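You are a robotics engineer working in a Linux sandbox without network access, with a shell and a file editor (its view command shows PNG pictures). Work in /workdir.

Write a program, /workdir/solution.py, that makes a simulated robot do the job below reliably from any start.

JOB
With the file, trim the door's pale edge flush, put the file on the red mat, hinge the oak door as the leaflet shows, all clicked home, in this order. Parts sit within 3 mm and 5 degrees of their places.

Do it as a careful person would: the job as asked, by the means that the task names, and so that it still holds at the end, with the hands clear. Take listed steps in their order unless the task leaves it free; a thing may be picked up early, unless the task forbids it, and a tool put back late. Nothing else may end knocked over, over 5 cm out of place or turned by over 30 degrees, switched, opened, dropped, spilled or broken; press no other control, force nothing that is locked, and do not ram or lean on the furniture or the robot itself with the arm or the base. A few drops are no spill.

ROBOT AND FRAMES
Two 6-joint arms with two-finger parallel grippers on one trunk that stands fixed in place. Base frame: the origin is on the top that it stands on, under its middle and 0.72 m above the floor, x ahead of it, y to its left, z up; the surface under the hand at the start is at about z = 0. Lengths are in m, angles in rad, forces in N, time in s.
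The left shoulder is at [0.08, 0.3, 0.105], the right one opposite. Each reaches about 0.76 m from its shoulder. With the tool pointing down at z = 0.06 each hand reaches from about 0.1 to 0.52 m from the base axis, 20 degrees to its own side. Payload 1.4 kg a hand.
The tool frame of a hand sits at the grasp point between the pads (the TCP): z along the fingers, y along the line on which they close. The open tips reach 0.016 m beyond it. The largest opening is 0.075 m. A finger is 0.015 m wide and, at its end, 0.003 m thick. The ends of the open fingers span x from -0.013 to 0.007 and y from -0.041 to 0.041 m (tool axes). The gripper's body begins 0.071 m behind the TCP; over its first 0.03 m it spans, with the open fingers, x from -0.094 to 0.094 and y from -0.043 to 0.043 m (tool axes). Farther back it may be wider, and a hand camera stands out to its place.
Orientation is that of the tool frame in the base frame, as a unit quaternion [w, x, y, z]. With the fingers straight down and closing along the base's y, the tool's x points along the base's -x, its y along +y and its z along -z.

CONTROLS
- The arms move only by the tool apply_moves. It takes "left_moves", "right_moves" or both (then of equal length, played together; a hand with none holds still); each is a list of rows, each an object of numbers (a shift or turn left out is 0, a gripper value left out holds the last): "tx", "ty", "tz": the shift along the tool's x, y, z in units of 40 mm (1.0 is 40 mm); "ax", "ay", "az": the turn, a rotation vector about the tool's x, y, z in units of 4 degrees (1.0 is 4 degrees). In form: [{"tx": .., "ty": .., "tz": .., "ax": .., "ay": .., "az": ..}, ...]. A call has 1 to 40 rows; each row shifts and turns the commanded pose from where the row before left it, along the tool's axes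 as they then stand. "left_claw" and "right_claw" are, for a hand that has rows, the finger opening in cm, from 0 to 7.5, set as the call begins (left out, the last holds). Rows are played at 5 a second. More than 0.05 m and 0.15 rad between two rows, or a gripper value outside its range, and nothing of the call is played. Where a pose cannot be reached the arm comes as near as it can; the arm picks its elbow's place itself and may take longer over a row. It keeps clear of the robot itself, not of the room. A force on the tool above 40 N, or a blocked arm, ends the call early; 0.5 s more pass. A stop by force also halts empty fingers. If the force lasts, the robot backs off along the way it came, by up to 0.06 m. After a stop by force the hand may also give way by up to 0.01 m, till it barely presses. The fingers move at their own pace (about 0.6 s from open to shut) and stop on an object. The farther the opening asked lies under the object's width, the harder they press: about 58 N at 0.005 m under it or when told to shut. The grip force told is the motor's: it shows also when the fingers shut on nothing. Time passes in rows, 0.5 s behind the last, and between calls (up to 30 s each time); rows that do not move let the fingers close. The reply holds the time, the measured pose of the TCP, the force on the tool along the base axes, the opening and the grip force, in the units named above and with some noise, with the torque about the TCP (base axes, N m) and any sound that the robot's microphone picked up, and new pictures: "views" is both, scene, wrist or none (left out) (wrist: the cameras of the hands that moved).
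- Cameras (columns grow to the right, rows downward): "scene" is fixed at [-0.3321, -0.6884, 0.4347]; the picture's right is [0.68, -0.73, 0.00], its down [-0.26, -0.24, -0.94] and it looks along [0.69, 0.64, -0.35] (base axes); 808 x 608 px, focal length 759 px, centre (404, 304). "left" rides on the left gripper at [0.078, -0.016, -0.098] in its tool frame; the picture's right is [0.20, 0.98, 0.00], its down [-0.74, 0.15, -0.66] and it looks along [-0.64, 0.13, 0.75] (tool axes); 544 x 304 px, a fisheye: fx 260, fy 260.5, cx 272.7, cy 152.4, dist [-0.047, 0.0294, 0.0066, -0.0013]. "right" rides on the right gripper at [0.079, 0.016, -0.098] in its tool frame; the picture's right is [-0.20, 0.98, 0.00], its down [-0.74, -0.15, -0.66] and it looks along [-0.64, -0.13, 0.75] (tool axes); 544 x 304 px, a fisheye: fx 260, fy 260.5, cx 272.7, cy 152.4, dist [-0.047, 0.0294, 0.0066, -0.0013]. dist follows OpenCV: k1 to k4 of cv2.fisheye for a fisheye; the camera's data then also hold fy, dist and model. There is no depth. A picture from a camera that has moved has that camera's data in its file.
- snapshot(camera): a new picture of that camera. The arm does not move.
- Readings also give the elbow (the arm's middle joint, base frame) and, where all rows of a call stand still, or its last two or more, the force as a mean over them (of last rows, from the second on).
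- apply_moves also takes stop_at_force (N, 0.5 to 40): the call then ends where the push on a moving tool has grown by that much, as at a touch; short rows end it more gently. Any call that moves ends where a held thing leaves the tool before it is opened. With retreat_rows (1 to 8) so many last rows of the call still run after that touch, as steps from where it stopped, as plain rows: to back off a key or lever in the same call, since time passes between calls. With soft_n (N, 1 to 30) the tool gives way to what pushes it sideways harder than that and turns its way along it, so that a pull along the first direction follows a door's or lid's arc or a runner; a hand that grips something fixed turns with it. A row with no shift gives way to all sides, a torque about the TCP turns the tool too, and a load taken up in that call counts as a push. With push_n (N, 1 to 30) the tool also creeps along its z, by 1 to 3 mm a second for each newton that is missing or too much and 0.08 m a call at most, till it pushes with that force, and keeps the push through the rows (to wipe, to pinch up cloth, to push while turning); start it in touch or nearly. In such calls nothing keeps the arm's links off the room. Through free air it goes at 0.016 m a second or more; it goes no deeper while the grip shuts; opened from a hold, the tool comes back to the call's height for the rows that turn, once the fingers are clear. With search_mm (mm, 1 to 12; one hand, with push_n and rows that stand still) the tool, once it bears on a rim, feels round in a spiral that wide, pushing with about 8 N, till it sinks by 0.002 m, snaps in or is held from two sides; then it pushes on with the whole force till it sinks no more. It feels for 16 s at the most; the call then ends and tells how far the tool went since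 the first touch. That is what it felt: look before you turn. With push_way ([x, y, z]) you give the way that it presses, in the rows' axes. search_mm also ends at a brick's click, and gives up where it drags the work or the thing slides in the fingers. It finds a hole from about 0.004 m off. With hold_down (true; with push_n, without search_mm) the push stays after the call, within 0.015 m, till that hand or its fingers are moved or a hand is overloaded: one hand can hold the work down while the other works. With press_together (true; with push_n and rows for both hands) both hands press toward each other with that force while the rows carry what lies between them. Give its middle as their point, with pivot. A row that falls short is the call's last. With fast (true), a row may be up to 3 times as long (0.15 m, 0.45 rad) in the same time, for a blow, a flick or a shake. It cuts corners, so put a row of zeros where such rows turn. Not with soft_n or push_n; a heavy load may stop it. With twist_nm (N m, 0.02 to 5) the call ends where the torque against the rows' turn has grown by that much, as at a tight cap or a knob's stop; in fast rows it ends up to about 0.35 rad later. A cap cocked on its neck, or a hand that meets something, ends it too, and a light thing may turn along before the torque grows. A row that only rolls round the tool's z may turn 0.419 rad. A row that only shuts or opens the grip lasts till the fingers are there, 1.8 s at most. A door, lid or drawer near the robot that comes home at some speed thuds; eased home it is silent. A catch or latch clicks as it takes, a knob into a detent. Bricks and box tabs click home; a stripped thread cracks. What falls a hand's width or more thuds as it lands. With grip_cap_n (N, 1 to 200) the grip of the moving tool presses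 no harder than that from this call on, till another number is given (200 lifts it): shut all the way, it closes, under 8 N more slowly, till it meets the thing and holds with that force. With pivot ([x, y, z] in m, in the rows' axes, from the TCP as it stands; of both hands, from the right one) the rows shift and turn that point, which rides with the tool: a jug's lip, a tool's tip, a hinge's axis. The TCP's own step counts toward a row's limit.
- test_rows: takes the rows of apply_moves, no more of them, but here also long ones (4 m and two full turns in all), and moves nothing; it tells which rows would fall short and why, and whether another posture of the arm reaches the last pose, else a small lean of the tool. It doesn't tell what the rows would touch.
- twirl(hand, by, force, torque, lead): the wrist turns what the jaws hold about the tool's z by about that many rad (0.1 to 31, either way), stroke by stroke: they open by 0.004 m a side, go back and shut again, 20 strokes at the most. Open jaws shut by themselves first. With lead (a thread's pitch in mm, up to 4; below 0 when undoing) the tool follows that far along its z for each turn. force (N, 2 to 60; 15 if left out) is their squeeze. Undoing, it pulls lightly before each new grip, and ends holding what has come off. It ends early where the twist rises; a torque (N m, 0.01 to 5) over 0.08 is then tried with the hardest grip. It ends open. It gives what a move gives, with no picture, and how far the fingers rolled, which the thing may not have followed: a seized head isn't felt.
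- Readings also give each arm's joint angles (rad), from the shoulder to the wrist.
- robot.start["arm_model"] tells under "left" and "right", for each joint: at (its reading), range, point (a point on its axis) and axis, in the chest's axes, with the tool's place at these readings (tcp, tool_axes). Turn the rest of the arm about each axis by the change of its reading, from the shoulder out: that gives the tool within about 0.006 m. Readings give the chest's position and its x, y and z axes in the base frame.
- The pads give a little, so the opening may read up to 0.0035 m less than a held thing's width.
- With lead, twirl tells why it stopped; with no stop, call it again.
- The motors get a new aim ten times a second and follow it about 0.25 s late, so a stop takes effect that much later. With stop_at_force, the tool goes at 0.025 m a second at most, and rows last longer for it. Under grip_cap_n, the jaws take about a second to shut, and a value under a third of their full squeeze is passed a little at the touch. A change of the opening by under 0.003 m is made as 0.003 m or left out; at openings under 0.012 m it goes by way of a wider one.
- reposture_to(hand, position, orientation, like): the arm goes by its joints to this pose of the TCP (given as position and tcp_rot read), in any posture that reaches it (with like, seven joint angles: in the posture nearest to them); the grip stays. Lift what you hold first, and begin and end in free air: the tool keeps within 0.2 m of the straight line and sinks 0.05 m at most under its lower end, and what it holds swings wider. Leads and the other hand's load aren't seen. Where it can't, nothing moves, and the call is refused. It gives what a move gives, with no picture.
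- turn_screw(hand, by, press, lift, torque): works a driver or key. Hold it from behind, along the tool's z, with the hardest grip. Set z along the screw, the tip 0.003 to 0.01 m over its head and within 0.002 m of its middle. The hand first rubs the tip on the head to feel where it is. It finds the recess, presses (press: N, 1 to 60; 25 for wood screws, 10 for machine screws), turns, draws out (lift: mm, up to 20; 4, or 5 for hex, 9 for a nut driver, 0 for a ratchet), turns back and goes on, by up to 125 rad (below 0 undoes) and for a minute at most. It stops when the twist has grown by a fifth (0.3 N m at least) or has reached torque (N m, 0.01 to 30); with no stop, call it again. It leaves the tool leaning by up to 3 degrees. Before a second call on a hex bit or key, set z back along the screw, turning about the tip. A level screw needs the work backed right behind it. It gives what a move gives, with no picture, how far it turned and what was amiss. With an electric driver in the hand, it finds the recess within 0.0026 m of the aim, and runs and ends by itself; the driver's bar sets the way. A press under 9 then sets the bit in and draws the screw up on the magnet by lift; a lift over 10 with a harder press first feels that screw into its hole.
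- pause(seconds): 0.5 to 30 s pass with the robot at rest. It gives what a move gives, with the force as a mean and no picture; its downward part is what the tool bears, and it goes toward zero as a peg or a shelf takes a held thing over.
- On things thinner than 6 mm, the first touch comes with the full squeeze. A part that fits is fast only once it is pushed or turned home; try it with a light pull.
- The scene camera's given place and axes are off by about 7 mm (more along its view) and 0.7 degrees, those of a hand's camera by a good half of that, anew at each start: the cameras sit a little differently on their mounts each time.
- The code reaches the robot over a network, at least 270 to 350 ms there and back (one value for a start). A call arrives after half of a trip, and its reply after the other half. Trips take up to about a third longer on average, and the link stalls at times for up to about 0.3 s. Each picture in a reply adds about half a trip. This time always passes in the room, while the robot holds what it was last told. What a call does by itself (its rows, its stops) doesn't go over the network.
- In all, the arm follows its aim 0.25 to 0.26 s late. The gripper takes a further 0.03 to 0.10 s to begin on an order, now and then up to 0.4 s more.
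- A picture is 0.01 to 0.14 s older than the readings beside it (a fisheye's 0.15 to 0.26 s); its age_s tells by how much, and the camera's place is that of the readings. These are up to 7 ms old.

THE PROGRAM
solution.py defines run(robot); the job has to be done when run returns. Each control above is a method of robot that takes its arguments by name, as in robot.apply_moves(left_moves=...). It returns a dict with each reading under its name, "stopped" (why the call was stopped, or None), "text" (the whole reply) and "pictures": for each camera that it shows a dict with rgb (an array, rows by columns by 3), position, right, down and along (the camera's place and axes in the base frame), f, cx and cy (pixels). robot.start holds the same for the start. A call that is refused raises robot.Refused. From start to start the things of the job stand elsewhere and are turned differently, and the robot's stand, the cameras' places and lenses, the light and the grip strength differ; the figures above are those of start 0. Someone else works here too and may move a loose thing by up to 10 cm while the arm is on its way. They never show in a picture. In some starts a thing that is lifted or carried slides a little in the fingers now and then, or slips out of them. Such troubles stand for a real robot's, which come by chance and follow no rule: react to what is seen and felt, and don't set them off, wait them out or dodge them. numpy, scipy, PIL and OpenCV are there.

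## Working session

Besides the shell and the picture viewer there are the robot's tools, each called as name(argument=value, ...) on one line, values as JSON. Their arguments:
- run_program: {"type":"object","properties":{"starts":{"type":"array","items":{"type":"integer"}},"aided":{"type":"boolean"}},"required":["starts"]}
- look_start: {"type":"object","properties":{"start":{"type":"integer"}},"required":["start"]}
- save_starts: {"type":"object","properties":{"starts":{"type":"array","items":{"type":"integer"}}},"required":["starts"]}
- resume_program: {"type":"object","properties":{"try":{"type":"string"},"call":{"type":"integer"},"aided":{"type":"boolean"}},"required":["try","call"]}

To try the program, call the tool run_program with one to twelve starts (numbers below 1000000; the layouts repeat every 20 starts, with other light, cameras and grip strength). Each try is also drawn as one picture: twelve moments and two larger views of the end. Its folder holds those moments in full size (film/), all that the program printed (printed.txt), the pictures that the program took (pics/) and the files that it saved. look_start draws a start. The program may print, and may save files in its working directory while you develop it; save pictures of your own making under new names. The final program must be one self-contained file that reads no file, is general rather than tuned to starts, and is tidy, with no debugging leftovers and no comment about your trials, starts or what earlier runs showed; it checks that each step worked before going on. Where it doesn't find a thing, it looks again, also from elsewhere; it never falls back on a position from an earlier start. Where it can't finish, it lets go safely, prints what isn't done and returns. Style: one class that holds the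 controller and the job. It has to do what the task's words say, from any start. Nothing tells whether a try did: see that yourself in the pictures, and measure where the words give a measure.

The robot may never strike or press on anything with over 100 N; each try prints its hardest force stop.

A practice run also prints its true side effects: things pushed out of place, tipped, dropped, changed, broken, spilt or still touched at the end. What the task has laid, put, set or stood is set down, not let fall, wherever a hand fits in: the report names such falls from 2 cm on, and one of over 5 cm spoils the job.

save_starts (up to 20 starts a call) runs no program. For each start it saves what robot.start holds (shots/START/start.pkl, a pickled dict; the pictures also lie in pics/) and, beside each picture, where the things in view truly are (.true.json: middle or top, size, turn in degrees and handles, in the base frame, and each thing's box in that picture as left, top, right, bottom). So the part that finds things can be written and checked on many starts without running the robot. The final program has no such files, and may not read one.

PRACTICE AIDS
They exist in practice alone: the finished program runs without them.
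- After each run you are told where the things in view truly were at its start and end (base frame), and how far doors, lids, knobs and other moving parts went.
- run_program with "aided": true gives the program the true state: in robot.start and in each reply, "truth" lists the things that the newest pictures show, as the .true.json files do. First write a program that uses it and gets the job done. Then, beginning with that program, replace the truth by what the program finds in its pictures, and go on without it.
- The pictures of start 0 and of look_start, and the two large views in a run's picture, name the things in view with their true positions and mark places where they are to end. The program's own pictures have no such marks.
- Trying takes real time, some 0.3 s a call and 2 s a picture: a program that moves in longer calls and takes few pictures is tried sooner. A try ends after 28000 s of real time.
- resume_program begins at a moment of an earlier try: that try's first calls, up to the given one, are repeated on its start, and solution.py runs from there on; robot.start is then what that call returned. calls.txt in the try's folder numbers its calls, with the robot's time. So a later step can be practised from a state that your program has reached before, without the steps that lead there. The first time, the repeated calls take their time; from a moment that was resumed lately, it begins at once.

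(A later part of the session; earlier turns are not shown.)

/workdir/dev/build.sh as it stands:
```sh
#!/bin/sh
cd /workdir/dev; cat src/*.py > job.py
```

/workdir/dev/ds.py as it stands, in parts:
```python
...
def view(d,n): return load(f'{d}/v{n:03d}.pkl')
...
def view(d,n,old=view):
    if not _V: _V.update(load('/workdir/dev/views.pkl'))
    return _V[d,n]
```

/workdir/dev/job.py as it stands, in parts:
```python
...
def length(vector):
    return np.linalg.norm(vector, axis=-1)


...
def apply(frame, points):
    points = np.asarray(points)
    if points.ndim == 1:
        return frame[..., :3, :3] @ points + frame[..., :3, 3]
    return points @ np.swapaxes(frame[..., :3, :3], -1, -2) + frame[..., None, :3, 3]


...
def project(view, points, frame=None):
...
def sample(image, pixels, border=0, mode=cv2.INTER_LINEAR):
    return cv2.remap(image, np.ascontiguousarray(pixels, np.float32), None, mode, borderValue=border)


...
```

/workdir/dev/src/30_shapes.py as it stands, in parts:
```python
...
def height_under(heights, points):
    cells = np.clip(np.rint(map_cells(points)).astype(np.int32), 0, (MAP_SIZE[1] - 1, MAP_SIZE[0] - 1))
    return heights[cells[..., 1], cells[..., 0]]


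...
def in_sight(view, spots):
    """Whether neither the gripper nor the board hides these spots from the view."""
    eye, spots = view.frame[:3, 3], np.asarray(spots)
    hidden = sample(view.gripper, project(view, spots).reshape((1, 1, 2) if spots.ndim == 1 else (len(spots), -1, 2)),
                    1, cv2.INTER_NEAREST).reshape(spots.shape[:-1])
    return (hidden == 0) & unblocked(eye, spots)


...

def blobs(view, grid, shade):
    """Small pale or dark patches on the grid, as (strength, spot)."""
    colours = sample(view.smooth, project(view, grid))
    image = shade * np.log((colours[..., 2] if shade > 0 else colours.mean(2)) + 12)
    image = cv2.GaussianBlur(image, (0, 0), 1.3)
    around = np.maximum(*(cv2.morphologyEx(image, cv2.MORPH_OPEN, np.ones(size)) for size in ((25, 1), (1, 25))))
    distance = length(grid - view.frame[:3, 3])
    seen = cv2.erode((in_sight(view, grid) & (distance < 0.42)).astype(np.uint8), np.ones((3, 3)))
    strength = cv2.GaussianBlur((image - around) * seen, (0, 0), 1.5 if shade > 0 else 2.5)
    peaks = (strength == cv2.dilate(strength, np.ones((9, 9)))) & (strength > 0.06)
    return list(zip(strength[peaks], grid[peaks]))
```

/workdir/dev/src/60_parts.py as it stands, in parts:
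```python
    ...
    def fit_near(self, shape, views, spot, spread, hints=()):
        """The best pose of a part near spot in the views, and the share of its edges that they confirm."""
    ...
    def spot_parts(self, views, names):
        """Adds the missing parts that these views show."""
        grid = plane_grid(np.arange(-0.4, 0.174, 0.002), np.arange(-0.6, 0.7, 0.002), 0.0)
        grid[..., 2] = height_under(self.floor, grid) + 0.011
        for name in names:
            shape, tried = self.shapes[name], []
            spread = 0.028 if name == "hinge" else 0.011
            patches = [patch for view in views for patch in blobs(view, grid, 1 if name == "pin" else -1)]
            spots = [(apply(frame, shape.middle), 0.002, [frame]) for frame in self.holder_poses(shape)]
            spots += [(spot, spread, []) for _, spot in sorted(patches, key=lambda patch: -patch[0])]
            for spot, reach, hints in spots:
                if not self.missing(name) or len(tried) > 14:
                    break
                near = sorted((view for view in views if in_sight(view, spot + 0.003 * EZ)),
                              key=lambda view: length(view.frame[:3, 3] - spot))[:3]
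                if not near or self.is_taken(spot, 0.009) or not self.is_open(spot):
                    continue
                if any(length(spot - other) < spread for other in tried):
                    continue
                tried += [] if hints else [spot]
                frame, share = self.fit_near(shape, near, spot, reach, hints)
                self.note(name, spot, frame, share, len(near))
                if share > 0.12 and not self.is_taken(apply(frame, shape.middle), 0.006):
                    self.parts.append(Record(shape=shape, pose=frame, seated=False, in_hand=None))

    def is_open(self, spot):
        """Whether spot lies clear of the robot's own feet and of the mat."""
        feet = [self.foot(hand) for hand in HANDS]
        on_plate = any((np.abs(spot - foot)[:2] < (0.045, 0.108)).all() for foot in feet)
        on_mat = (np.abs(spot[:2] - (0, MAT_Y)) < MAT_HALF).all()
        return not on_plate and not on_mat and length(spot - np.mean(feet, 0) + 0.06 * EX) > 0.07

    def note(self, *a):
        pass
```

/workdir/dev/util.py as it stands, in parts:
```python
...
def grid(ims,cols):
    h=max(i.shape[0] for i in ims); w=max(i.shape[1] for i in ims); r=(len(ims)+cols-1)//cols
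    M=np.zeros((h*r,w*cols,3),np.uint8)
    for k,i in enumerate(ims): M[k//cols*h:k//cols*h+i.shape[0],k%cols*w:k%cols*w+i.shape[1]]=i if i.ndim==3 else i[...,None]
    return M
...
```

View /workdir/pics/a.png

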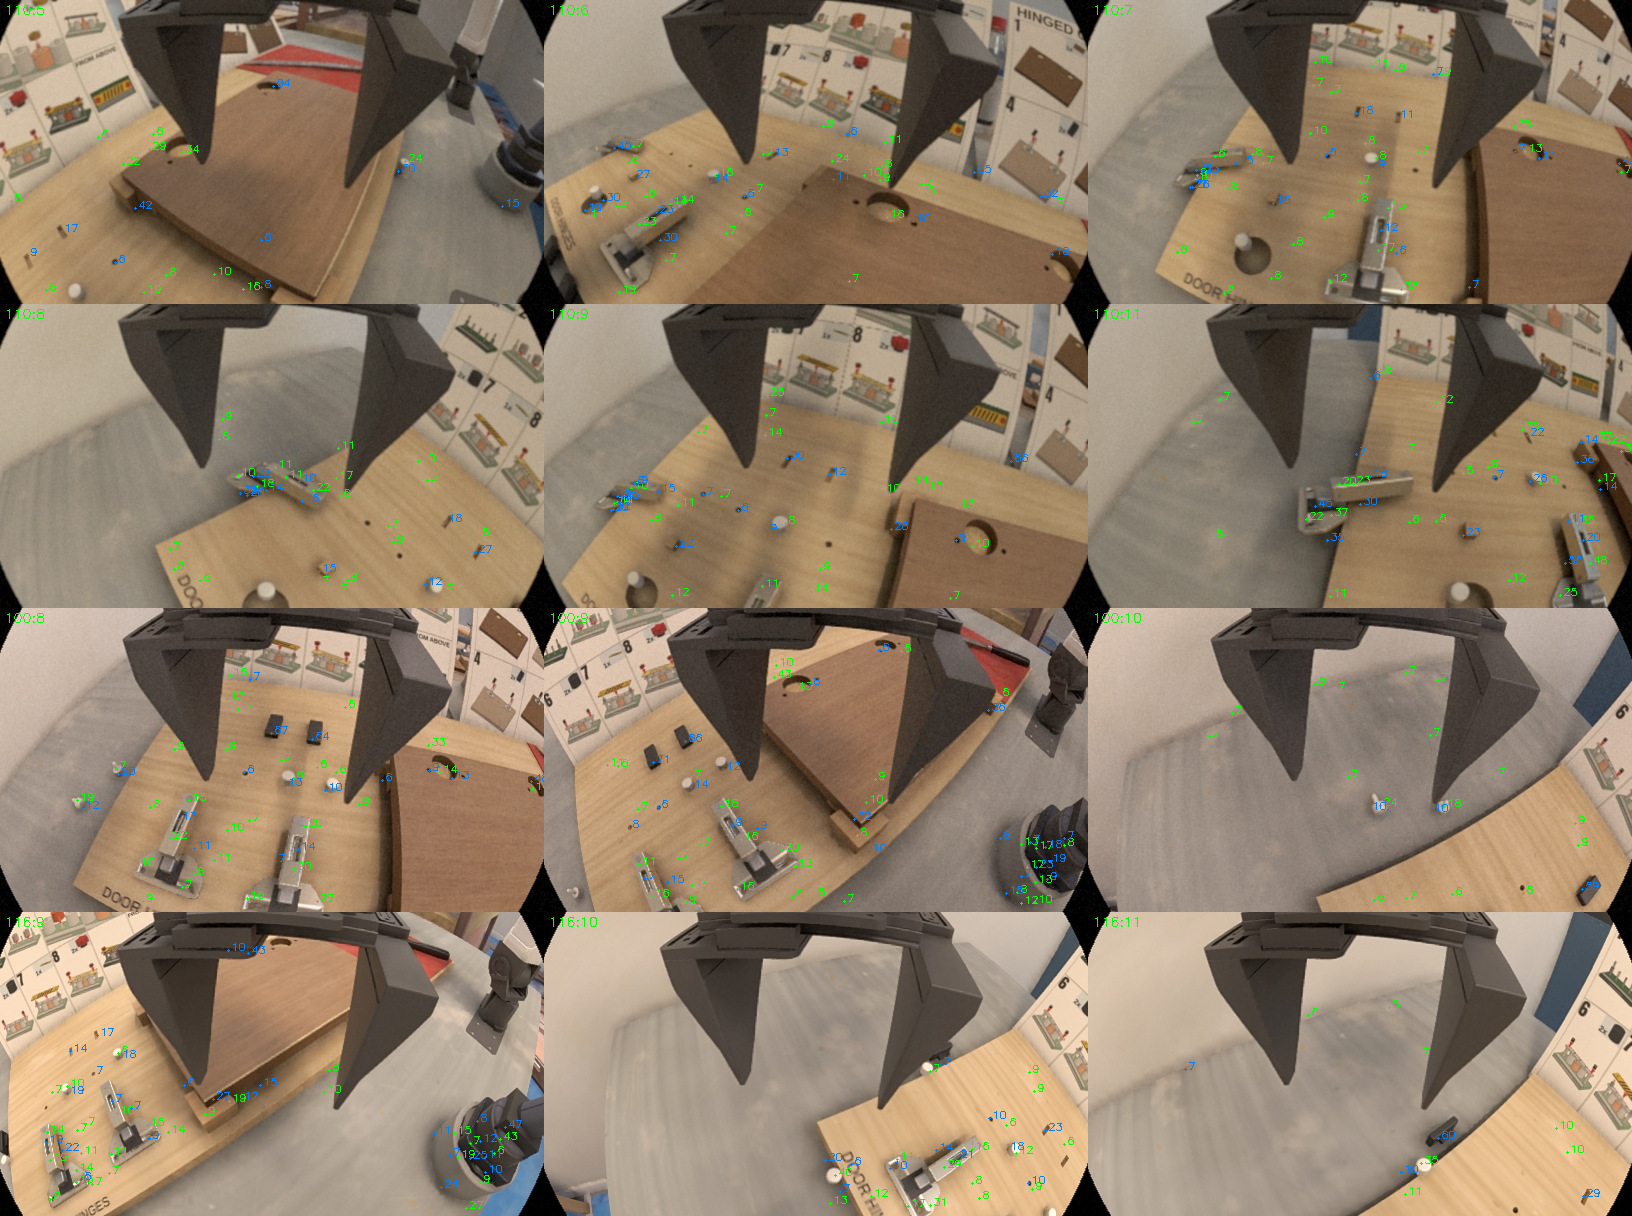

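```bash
cd /workdir/dev; export OMP_NUM_THREADS=1 OPENBLAS_NUM_THREADS=1; python - <<'E'
p='src/30_shapes.py'; s=open(p).read()
a=s.index('def blobs')
s=s[:a]+'''def blobs(view, grid, shade):
    """Small pale or dark patches on the grid that are less brown than wood, as (strength, spot)."""
    colours = np.log(cv2.GaussianBlur(sample(view.smooth, project(view, grid)), (0, 0), 1.1) + 12)
    image = shade * (colours[..., 2] if shade > 0 else colours.mean(2))
    around = np.maximum(*(cv2.morphologyEx(image, cv2.MORPH_OPEN, np.ones(size)) for size in ((27, 1), (1, 27))))
    seen = in_sight(view, grid) & (length(grid - view.frame[:3, 3]) < 0.42)
    if seen.sum() < 100:
        return []
    brown = colours[..., 0] - colours[..., 2]
    neutral = np.clip((max(np.percentile(brown[seen], 90), 0.45) - brown - 0.06) / 0.1, 0, 1)
    strength = cv2.GaussianBlur((image - around) * neutral * cv2.erode(np.uint8(seen), None), (0, 0), 2 - shade / 2)
    peaks = (strength == cv2.dilate(strength, np.ones((9, 9)))) & (strength > 0.08)
    return list(zip(strength[peaks], grid[peaks]))

'''
open(p,'w').write(s)
p='src/60_parts.py'; s=open(p).read()
s=s.replace("""np.arange(-0.4, 0.174, 0.002)""","np.arange(-0.4, 0.17, 0.002)").replace("""height_under(self.floor, grid) + 0.011""","""cv2.morphologyEx(height_under(self.floor, grid), cv2.MORPH_CLOSE, np.ones((23, 23))) + 0.012""")
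s=s.replace("""                self.note(name, spot, frame, share, len(near))
                if share > 0.12 and""","""                if share > 0 and not hints:
                    frame, share = self.fit_near(shape, near, apply(frame, shape.middle), 0.008, [frame])
                self.note(name, spot, frame, share, len(near))
                if share > 0.14 and self.is_open(frame[:3, 3]) and""")
s=s.replace("return not on_plate and not on_mat and","return spot[0] < 0.17 and not on_plate and not on_mat and")
open(p,'w').write(s)
E
./build.sh; python t19.py 0 > h.txt & python t19.py 1; wait; cat h.txt
```

```text
105 7 23s H24/3 . . . . h5/3@[155, -22] . . h5/3@[183, -72] . . . . . . . . P21/3 . P23/3 . p9/2@[-121, 213] p9/2@[-160, 352] p5/2@[-193, 409] P21/3 P21/3 p9/2@[-121, 214] p9/1@[-176, 394] p7/2@[-133, 263] . p6/3@[19, 84] p10/1@[-158, -141] . . . . C41/3 C47/3 MISS ('hinge', [-177, 362, 20]) ('g pin', [-224, 156, 6])
110 7 21s H30/2 . h6/3@[183, -28] . H17/3 . P25/3 . . p12/2@[-121, 214] P32/3 . p15/1@[-188, -82] . p6/3@[19, 84] p9/3@[-68, 436] p6/3@[182, 12] . p6/2@[-133, 245] . . . . . . . c20/3@[190, 1] c20/3@[187, 2] c6/3@[-119, 322] c23/3@[-48, 416] c9/3@[-119, 333] c8/3@[34, 80] c17/1@[-184, -52] MISS ('cover', [-189, 250, 11]) ('g pin', [-191, 218, 6]) ('cover', [-191, 311, 11])
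113 9 8s H31/3 H33/3 . P26/3 . . p8/3@[-116, 221] P28/3 P35/1 P46/3 C41/3 C47/3 
116 9 11s H25/3 H29/3 P23/3 . P23/3 . p6/3@[-116, 333] p7/3@[-121, 221] P19/2 P24/3 . . C45/3 c19/3@[-1, 436] MISS ('cover', [-192, 303, 9])
119 7 22s H27/3 H25/2 P20/3 . . . p8/2@[-120, 221] P24/3 P18/3 . P25/3 p8/2@[-123, 307] p6/2@[-133, 263] . . . . . . . . . C44/3 c11/3@[191, 3] c16/3@[195, -113] c12/2@[-94, 322] c10/3@[-52, 439] c5/3@[-81, 335] C31/3 . . c9/2@[-130, 321] c10/3@[-53, 439] . c8/3@[180, 49] MISS ('cover', [-197, 193, 6]) ('g pin', [-186, 347, 11])
100 9 14s H28/3 H22/3 P21/3 P25/3 . . p8/3@[-116, 235] P13/3(t65!=91) p6/2@[-121, 220] . . . p8/3@[-133, 263] P19/3 p10/1@[-397, -57] . p6/2@[-117, 335] p6/3@[-126, 320] . . . C47/3 C49/3 MISS ('g pin', [-86, 497, 6])
107 9 8s H25/3 . . . . h6/3@[197, -31] H20/3 P22/3 P23/3 P22/3 P19/3 C50/3 C34/3 
112 9 8s H31/3 . . . H20/3 P23/3 . . P21/3 P34/3 p6/3@[-123, 215] P22/3 C47/3 C44/3 
114 9 15s H30/2 H26/3 P22/3 . . . p7/3@[-116, 221] P27/3 . P21/3(t76!=91) p10/3@[-116, 234] p8/2@[-138, 207] P18/3(t73!=91) . P27/3 p6/3@[-124, 321] . P36/1(t158!=180) . C46/3 c14/3@[36, 86] MISS ('cover', [-193, 255, 9])
117 8 9s H29/3 H22/3 . P18/3 P23/3 P16/3 p6/3@[-117, 352] p12/3@[-118, 235] P46/1(t78!=91) . . C23/3 C30/1 
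```

```bash
cd /workdir; cat runs/021_start46/solution.py; cat runs/021_start46/printed.txt | cut -c1-170 | tail -32; echo; cat runs/020_start46/solution.py | tail -22; grep -i -B3 -A3 snap runs/020_start46/printed.txt | cut -c1-200 | tail -16
```

```text
import sys; sys.path.insert(0,'/workdir/dev')
from exp import *
def run(robot):
    j=Exp(robot,resume='/workdir/runs/017_start46/ck_held.pkl')
    h='left'; arm=j.arms[h]; rng=np.random.default_rng(3)
    M=np.array((HOLE_X,CUP_Y+HOLE_Y,.053)); spot=j.held[:3,3]; C=np.array((CUP_X,CUP_Y,.053))
    def at(p): return pose(M+p)@inverse(j.held)
    def where(): return ((apply(j.tool(h),spot)-M)*1e3).round(1)
    # amplitude on the door
    P=np.array((-.035,0,-.003)); j.move(h,at(P+(0,0,.006)),at(P-(0,0,.001)))
    for A in (1.5,2,2.5,3):
        r=[]
        for s in (1,-1):
            j.press(h,spot,[(at(P),s*EY*A*(-1)**(k//2)*(k<10)-4.5*EZ) for k in range(11)]); r.append(where()[1])
        print('amp',A,r)
    j.move(h,shifted(j.tool(h),(0,0,.015)),at((0,0,.02)))
    for trial in range(14):
        off=np.r_[rng.normal(size=2)*.0009,0]
        j.move(h,at((0,0,.007)),rest=2,picture=True); j.look(h); y0=j.near('hinge')[1]
        hole=turn(EZ*np.radians(y0+90))@(M-C)+C-M; goal=hole+off+(-.0006,-.0005,0); rad=unit(M+hole-C); tan=np.cross(EZ,rad)
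        if np.abs(where()[:2]*1e-3-goal[:2]).max()>.003: j.move(h,at(goal+(0,0,.005)))
        j.move(h,at(goal+(0,0,-.001))); res=[where()]; lead=np.zeros(3); yaws=[y0]
        for n,A,S in ((10,1.8,0),(38,2.2,.9),(38,2.6,1.3)):
            st=[(at(goal+lead),rad*A*(-1)**(k//2)*min(1,(k+1)/3,(n-k)/5)+tan*S*np.sin(2*np.pi*k/n)-4.5*EZ) for k in range(n+1)]
            j.press(h,spot,st,rest=1,picture=True); j.look(h); w=where(); res.append(w); yaws.append(j.near('hinge')[1])
            if w[2]<-1.7: break
            lead[:2]+=goal[:2]-w[:2]*1e-3
        if w[2]<-1.7:
            n=20; rad=unit(M-C); tan=np.cross(EZ,rad)
            st=[(at((-.0006,-.0005,-.003)),rad*1.2*(-1)**(k//2)*min(1,(k+1)/3,(n-k)/5)+tan*1.2*np.sin(2*np.pi*k/n)-(4.5+k*.2)*EZ) for k in range(n+1)]
            j.press(h,spot,st,rest=1,picture=True); j.look(h); res.append(where()); yaws.append(j.near('hinge')[1])
        w4=where()
        print(trial,'hole',(hole[:2]*1e3).round(1),'off',(off[:2]*1e3).round(1),*res,yaws)
        p=np.r_[w4[:2]*1e-3,0]
        j.press(h,spot,[(at(p+(0,0,w4[2]*1e-3+.0015*k)),np.array((.7*(-1)**k,.7*(-1)**(k//2),2))*(k<8)) for k in range(11)])
        if where()[2]<2: j.move(h,at((0,0,.012)))
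amp 1.5 [np.float64(1.6), np.float64(2.0)]
amp 2 [np.float64(1.9), np.float64(0.5)]
amp 2.5 [np.float64(-0.9), np.float64(-6.1)]
amp 3 [np.float64(-0.4), np.float64(-3.1)]
0 hole [0. 0.] off [ 1.8 -2.3] [ 1.7 -3.7  0. ] [ 1.1 -3.4 -0.3] [ 4.9 -6.4 -0.4] [-0.5 -0.5 -3.8] [-0.4 -0.6 -6.6] [-90.0, -90.0, -90.0, -88.0, -88.0]
1 hole [-0.4 -0.2] off [ 0.4 -0.5] [-1.5 -1.1  4.7] [-1.4  0.5 -0.2] [-0.7  0.3 -1.1] [-1.8 -1.2 -1.3] [-89.0, -89.0, -93.0, -89.0]
2 hole [-0.4 -0.2] off [-0.4 -0.2] [-0.2 -1.7  0.7] [-0.9 -0.4 -3.6] [-0.8 -0.5 -6.4] [-89.0, -90.0, -90.0]
3 hole [0. 0.] off [-1.8 -0.2] [-0.3 -1.2  3.3] [-1.8 -2.1 -0.4] [-0.5 -0.5 -2.5] [-0.4 -0.6 -4.5] [-90.0, -90.0, -90.0, -90.0]
4 hole [0. 0.] off [-0.8  3. ] [-0.7  2.2  0.1] [-0.8  2.5 -0.4] [-0.9 -0.4 -3.2] [-0.8 -0.4 -5.5] [-90.0, -90.0, -89.0, -89.0]
5 hole [-0.4 -0.2] off [ 0.2 -0.3] [-1.3 -1.9 -1.7] [-1.  -0.5 -2.9] [-0.8 -0.5 -6.5] [-89.0, -89.0, -89.0]
6 hole [0. 0.] off [-0.3 -0.6] [-0.7 -0.3 -2.1] [-0.8 -0.4 -3.1] [-0.8 -0.5 -6.4] [-90.0, -90.0, -90.0]
7 hole [0. 0.] off [-0.9 -0.4] [-1.  -1.9  0.8] [-0.8 -0.5 -2.6] [-0.8 -0.5 -6.3] [-90.0, -90.0, -90.0]
8 hole [0. 0.] off [ 0.4 -0.2] [-1.  -0.   0.3] [-0.9 -0.5 -3.6] [-0.8 -0.5 -6.3] [-90.0, -90.0, -90.0]
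9 hole [0. 0.] off [ 0.9 -0.2] [ 0.6 -0.5 -0.8] [-0.6 -0.5 -2.7] [-0.5 -0.5 -6.4] [-90.0, -90.0, -90.0]
10 hole [0. 0.] off [0.  1.4] [ 0.2 -0.8 -1.5] [-0.7 -0.5 -2.8] [-0.6 -0.5 -6.4] [-90.0, -90.0, -90.0]
11 hole [0. 0.] off [ 0.5 -0.5] [-0.1 -1.   0.8] [-0.9 -0.5 -2.6] [-0.9 -0.5 -6.1] [-90.0, -90.0, -90.0]
12 hole [0. 0.] off [-0.2  0.5] [-1.6  0.  -1.5] [-0.7 -0.5 -3. ] [-0.5 -0.5 -6.7] [-90.0, -90.0, -90.0]
13 hole [0. 0.] off [ 1.7 -0.2] [1.5 0.5 2.3] [ 0.9  0.2 -0.4] [-0.9 -0.5 -3.6] [-0.8 -0.5 -6.3] [-90.0, -90.0, -90.0, -90.0]

        j.move(h,at(off+(0,0,.007)),rest=2,picture=True); j.look(h); w0=where()
        if np.abs(w0[:2]-off[:2]*1e3).max()>2.5: j.move(h,at(off+(0,0,.004)))
        n0=j.robot.n; j.trim(h,spot,M+off+(0,0,.003)); w1=where(); n1=j.robot.n-n0
        rot=np.degrees(turn_vector((j.tool(h)@j.held)[:3,:3])).round(1)
        q=j.read_joints(h); _,P,A=j.true_chain(h,q); lever=-np.cross(A[1],M-P[1])[2]
        aim=arm.aim.copy(); aim[1]=q[1]+(w1[2]*1e-3+.001)/lever+1.3*TRAIL[1]
        j.send(h,[aim],.004,rest=2,picture=True); j.look(h); w2=where()
        res=[]
        for amp in (1.6,2.4):
            st=[(at(np.r_[w2[:2]*1e-3,0]),np.array((amp*min(1,k/8,(22-k)/3)*np.sin(k*2*np.pi/6.5),amp*min(1,k/8,(22-k)/3)*np.sin(k*2*np.pi/4.3),-4.5))) for k in range(23)]
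            j.press(h,spot,st,rest=1); res.append(where())
            if res[-1][2]<-1.5: break
        j.send(h,[],1,rest=1,picture=True); j.look(h); w4=where()
        print(trial,'off',(off[:2]*1e3).round(1),'hover',w0,n1,w1,rot,'land',w2,'wig',*res,'end',w4,j.near('cover'),j.near('hinge')[1])
        p=np.r_[w4[:2]*1e-3,0]
        if trial>=N-3 and w4[2]<-1.5: break
        j.press(h,spot,[(at(p+(0,0,w4[2]*1e-3+.0015*k)),np.array((.5*(-1)**k,.5*(-1)**(k//2),2))*(k<8)) for k in range(10)])
        if where()[2]<2: j.move(h,at((0,0,.012)))
    for f in (6,9,12,15,18,22):
        j.press(h,spot,[(at(p+(0,0,-.004)),np.array((0,0,-f)))],rest=3); print(f,where(),j.reading['left_mean force'],[l for l in j.reading['text'].split('\n') if 'heard' in l])
        if 'heard' in j.reading['text']: break
    j.press(h,spot,[(j.tool(h),np.zeros(3))],rest=2); j.send(h,[],1,rest=3,claw=.035); j.move(h,shifted(j.tool(h),(-.02,0,.04)),rest=2,picture=True); j.look(h); print(j.near('cover'),j.near('hinge'))
9 [-0.4 -0.4 -7. ] [-0.15, 0.17, 5.63] []
12 [-0.5 -0.5 -7.6] [0.48, -0.48, 9.72] []
15 [-0.6 -0.2 -8.3] [0.72, -0.22, 12.14] []
18 [-0.7 -0.  -9.5] [1.21, -0.73, 14.29] ['heard: snap']
([67, 85, 73], -90.0, 1) ([53, 85, 55], -90.0, 1)
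```

```bash
cd /workdir; ls dev dev/src; wc -l dev/src/*.py
```

```text
dev:
__pycache__
band.py
build.sh
cal.pkl
cam.py
ctl.py
cv.py
dims.py
ds.py
exp.py
fits.pkl
fitv.py
h.txt
job.py
job_old.py
kin.py
mont.py
ov.py
plot.py
rep.py
src
sv.py
t1.py
t10.py
t11.py
t12.py
t13.py
t14.py
t15.py
t16.py
t17.py
t18.py
t19.py
t2.py
t20.py
t3.py
t4.py
t5.py
t6.py
t7.py
t8.py
t9.py
trk0.py
util.py
views.pkl

dev/src:
00_head.py
10_geometry.py
20_pictures.py
30_shapes.py
40_arms.py
45_moves.py
50_sight.py
60_parts.py
   46 dev/src/00_head.py
  109 dev/src/10_geometry.py
  163 dev/src/20_pictures.py
  274 dev/src/30_shapes.py
  129 dev/src/40_arms.py
   73 dev/src/45_moves.py
   98 dev/src/50_sight.py
   61 dev/src/60_parts.py
  953 total
```

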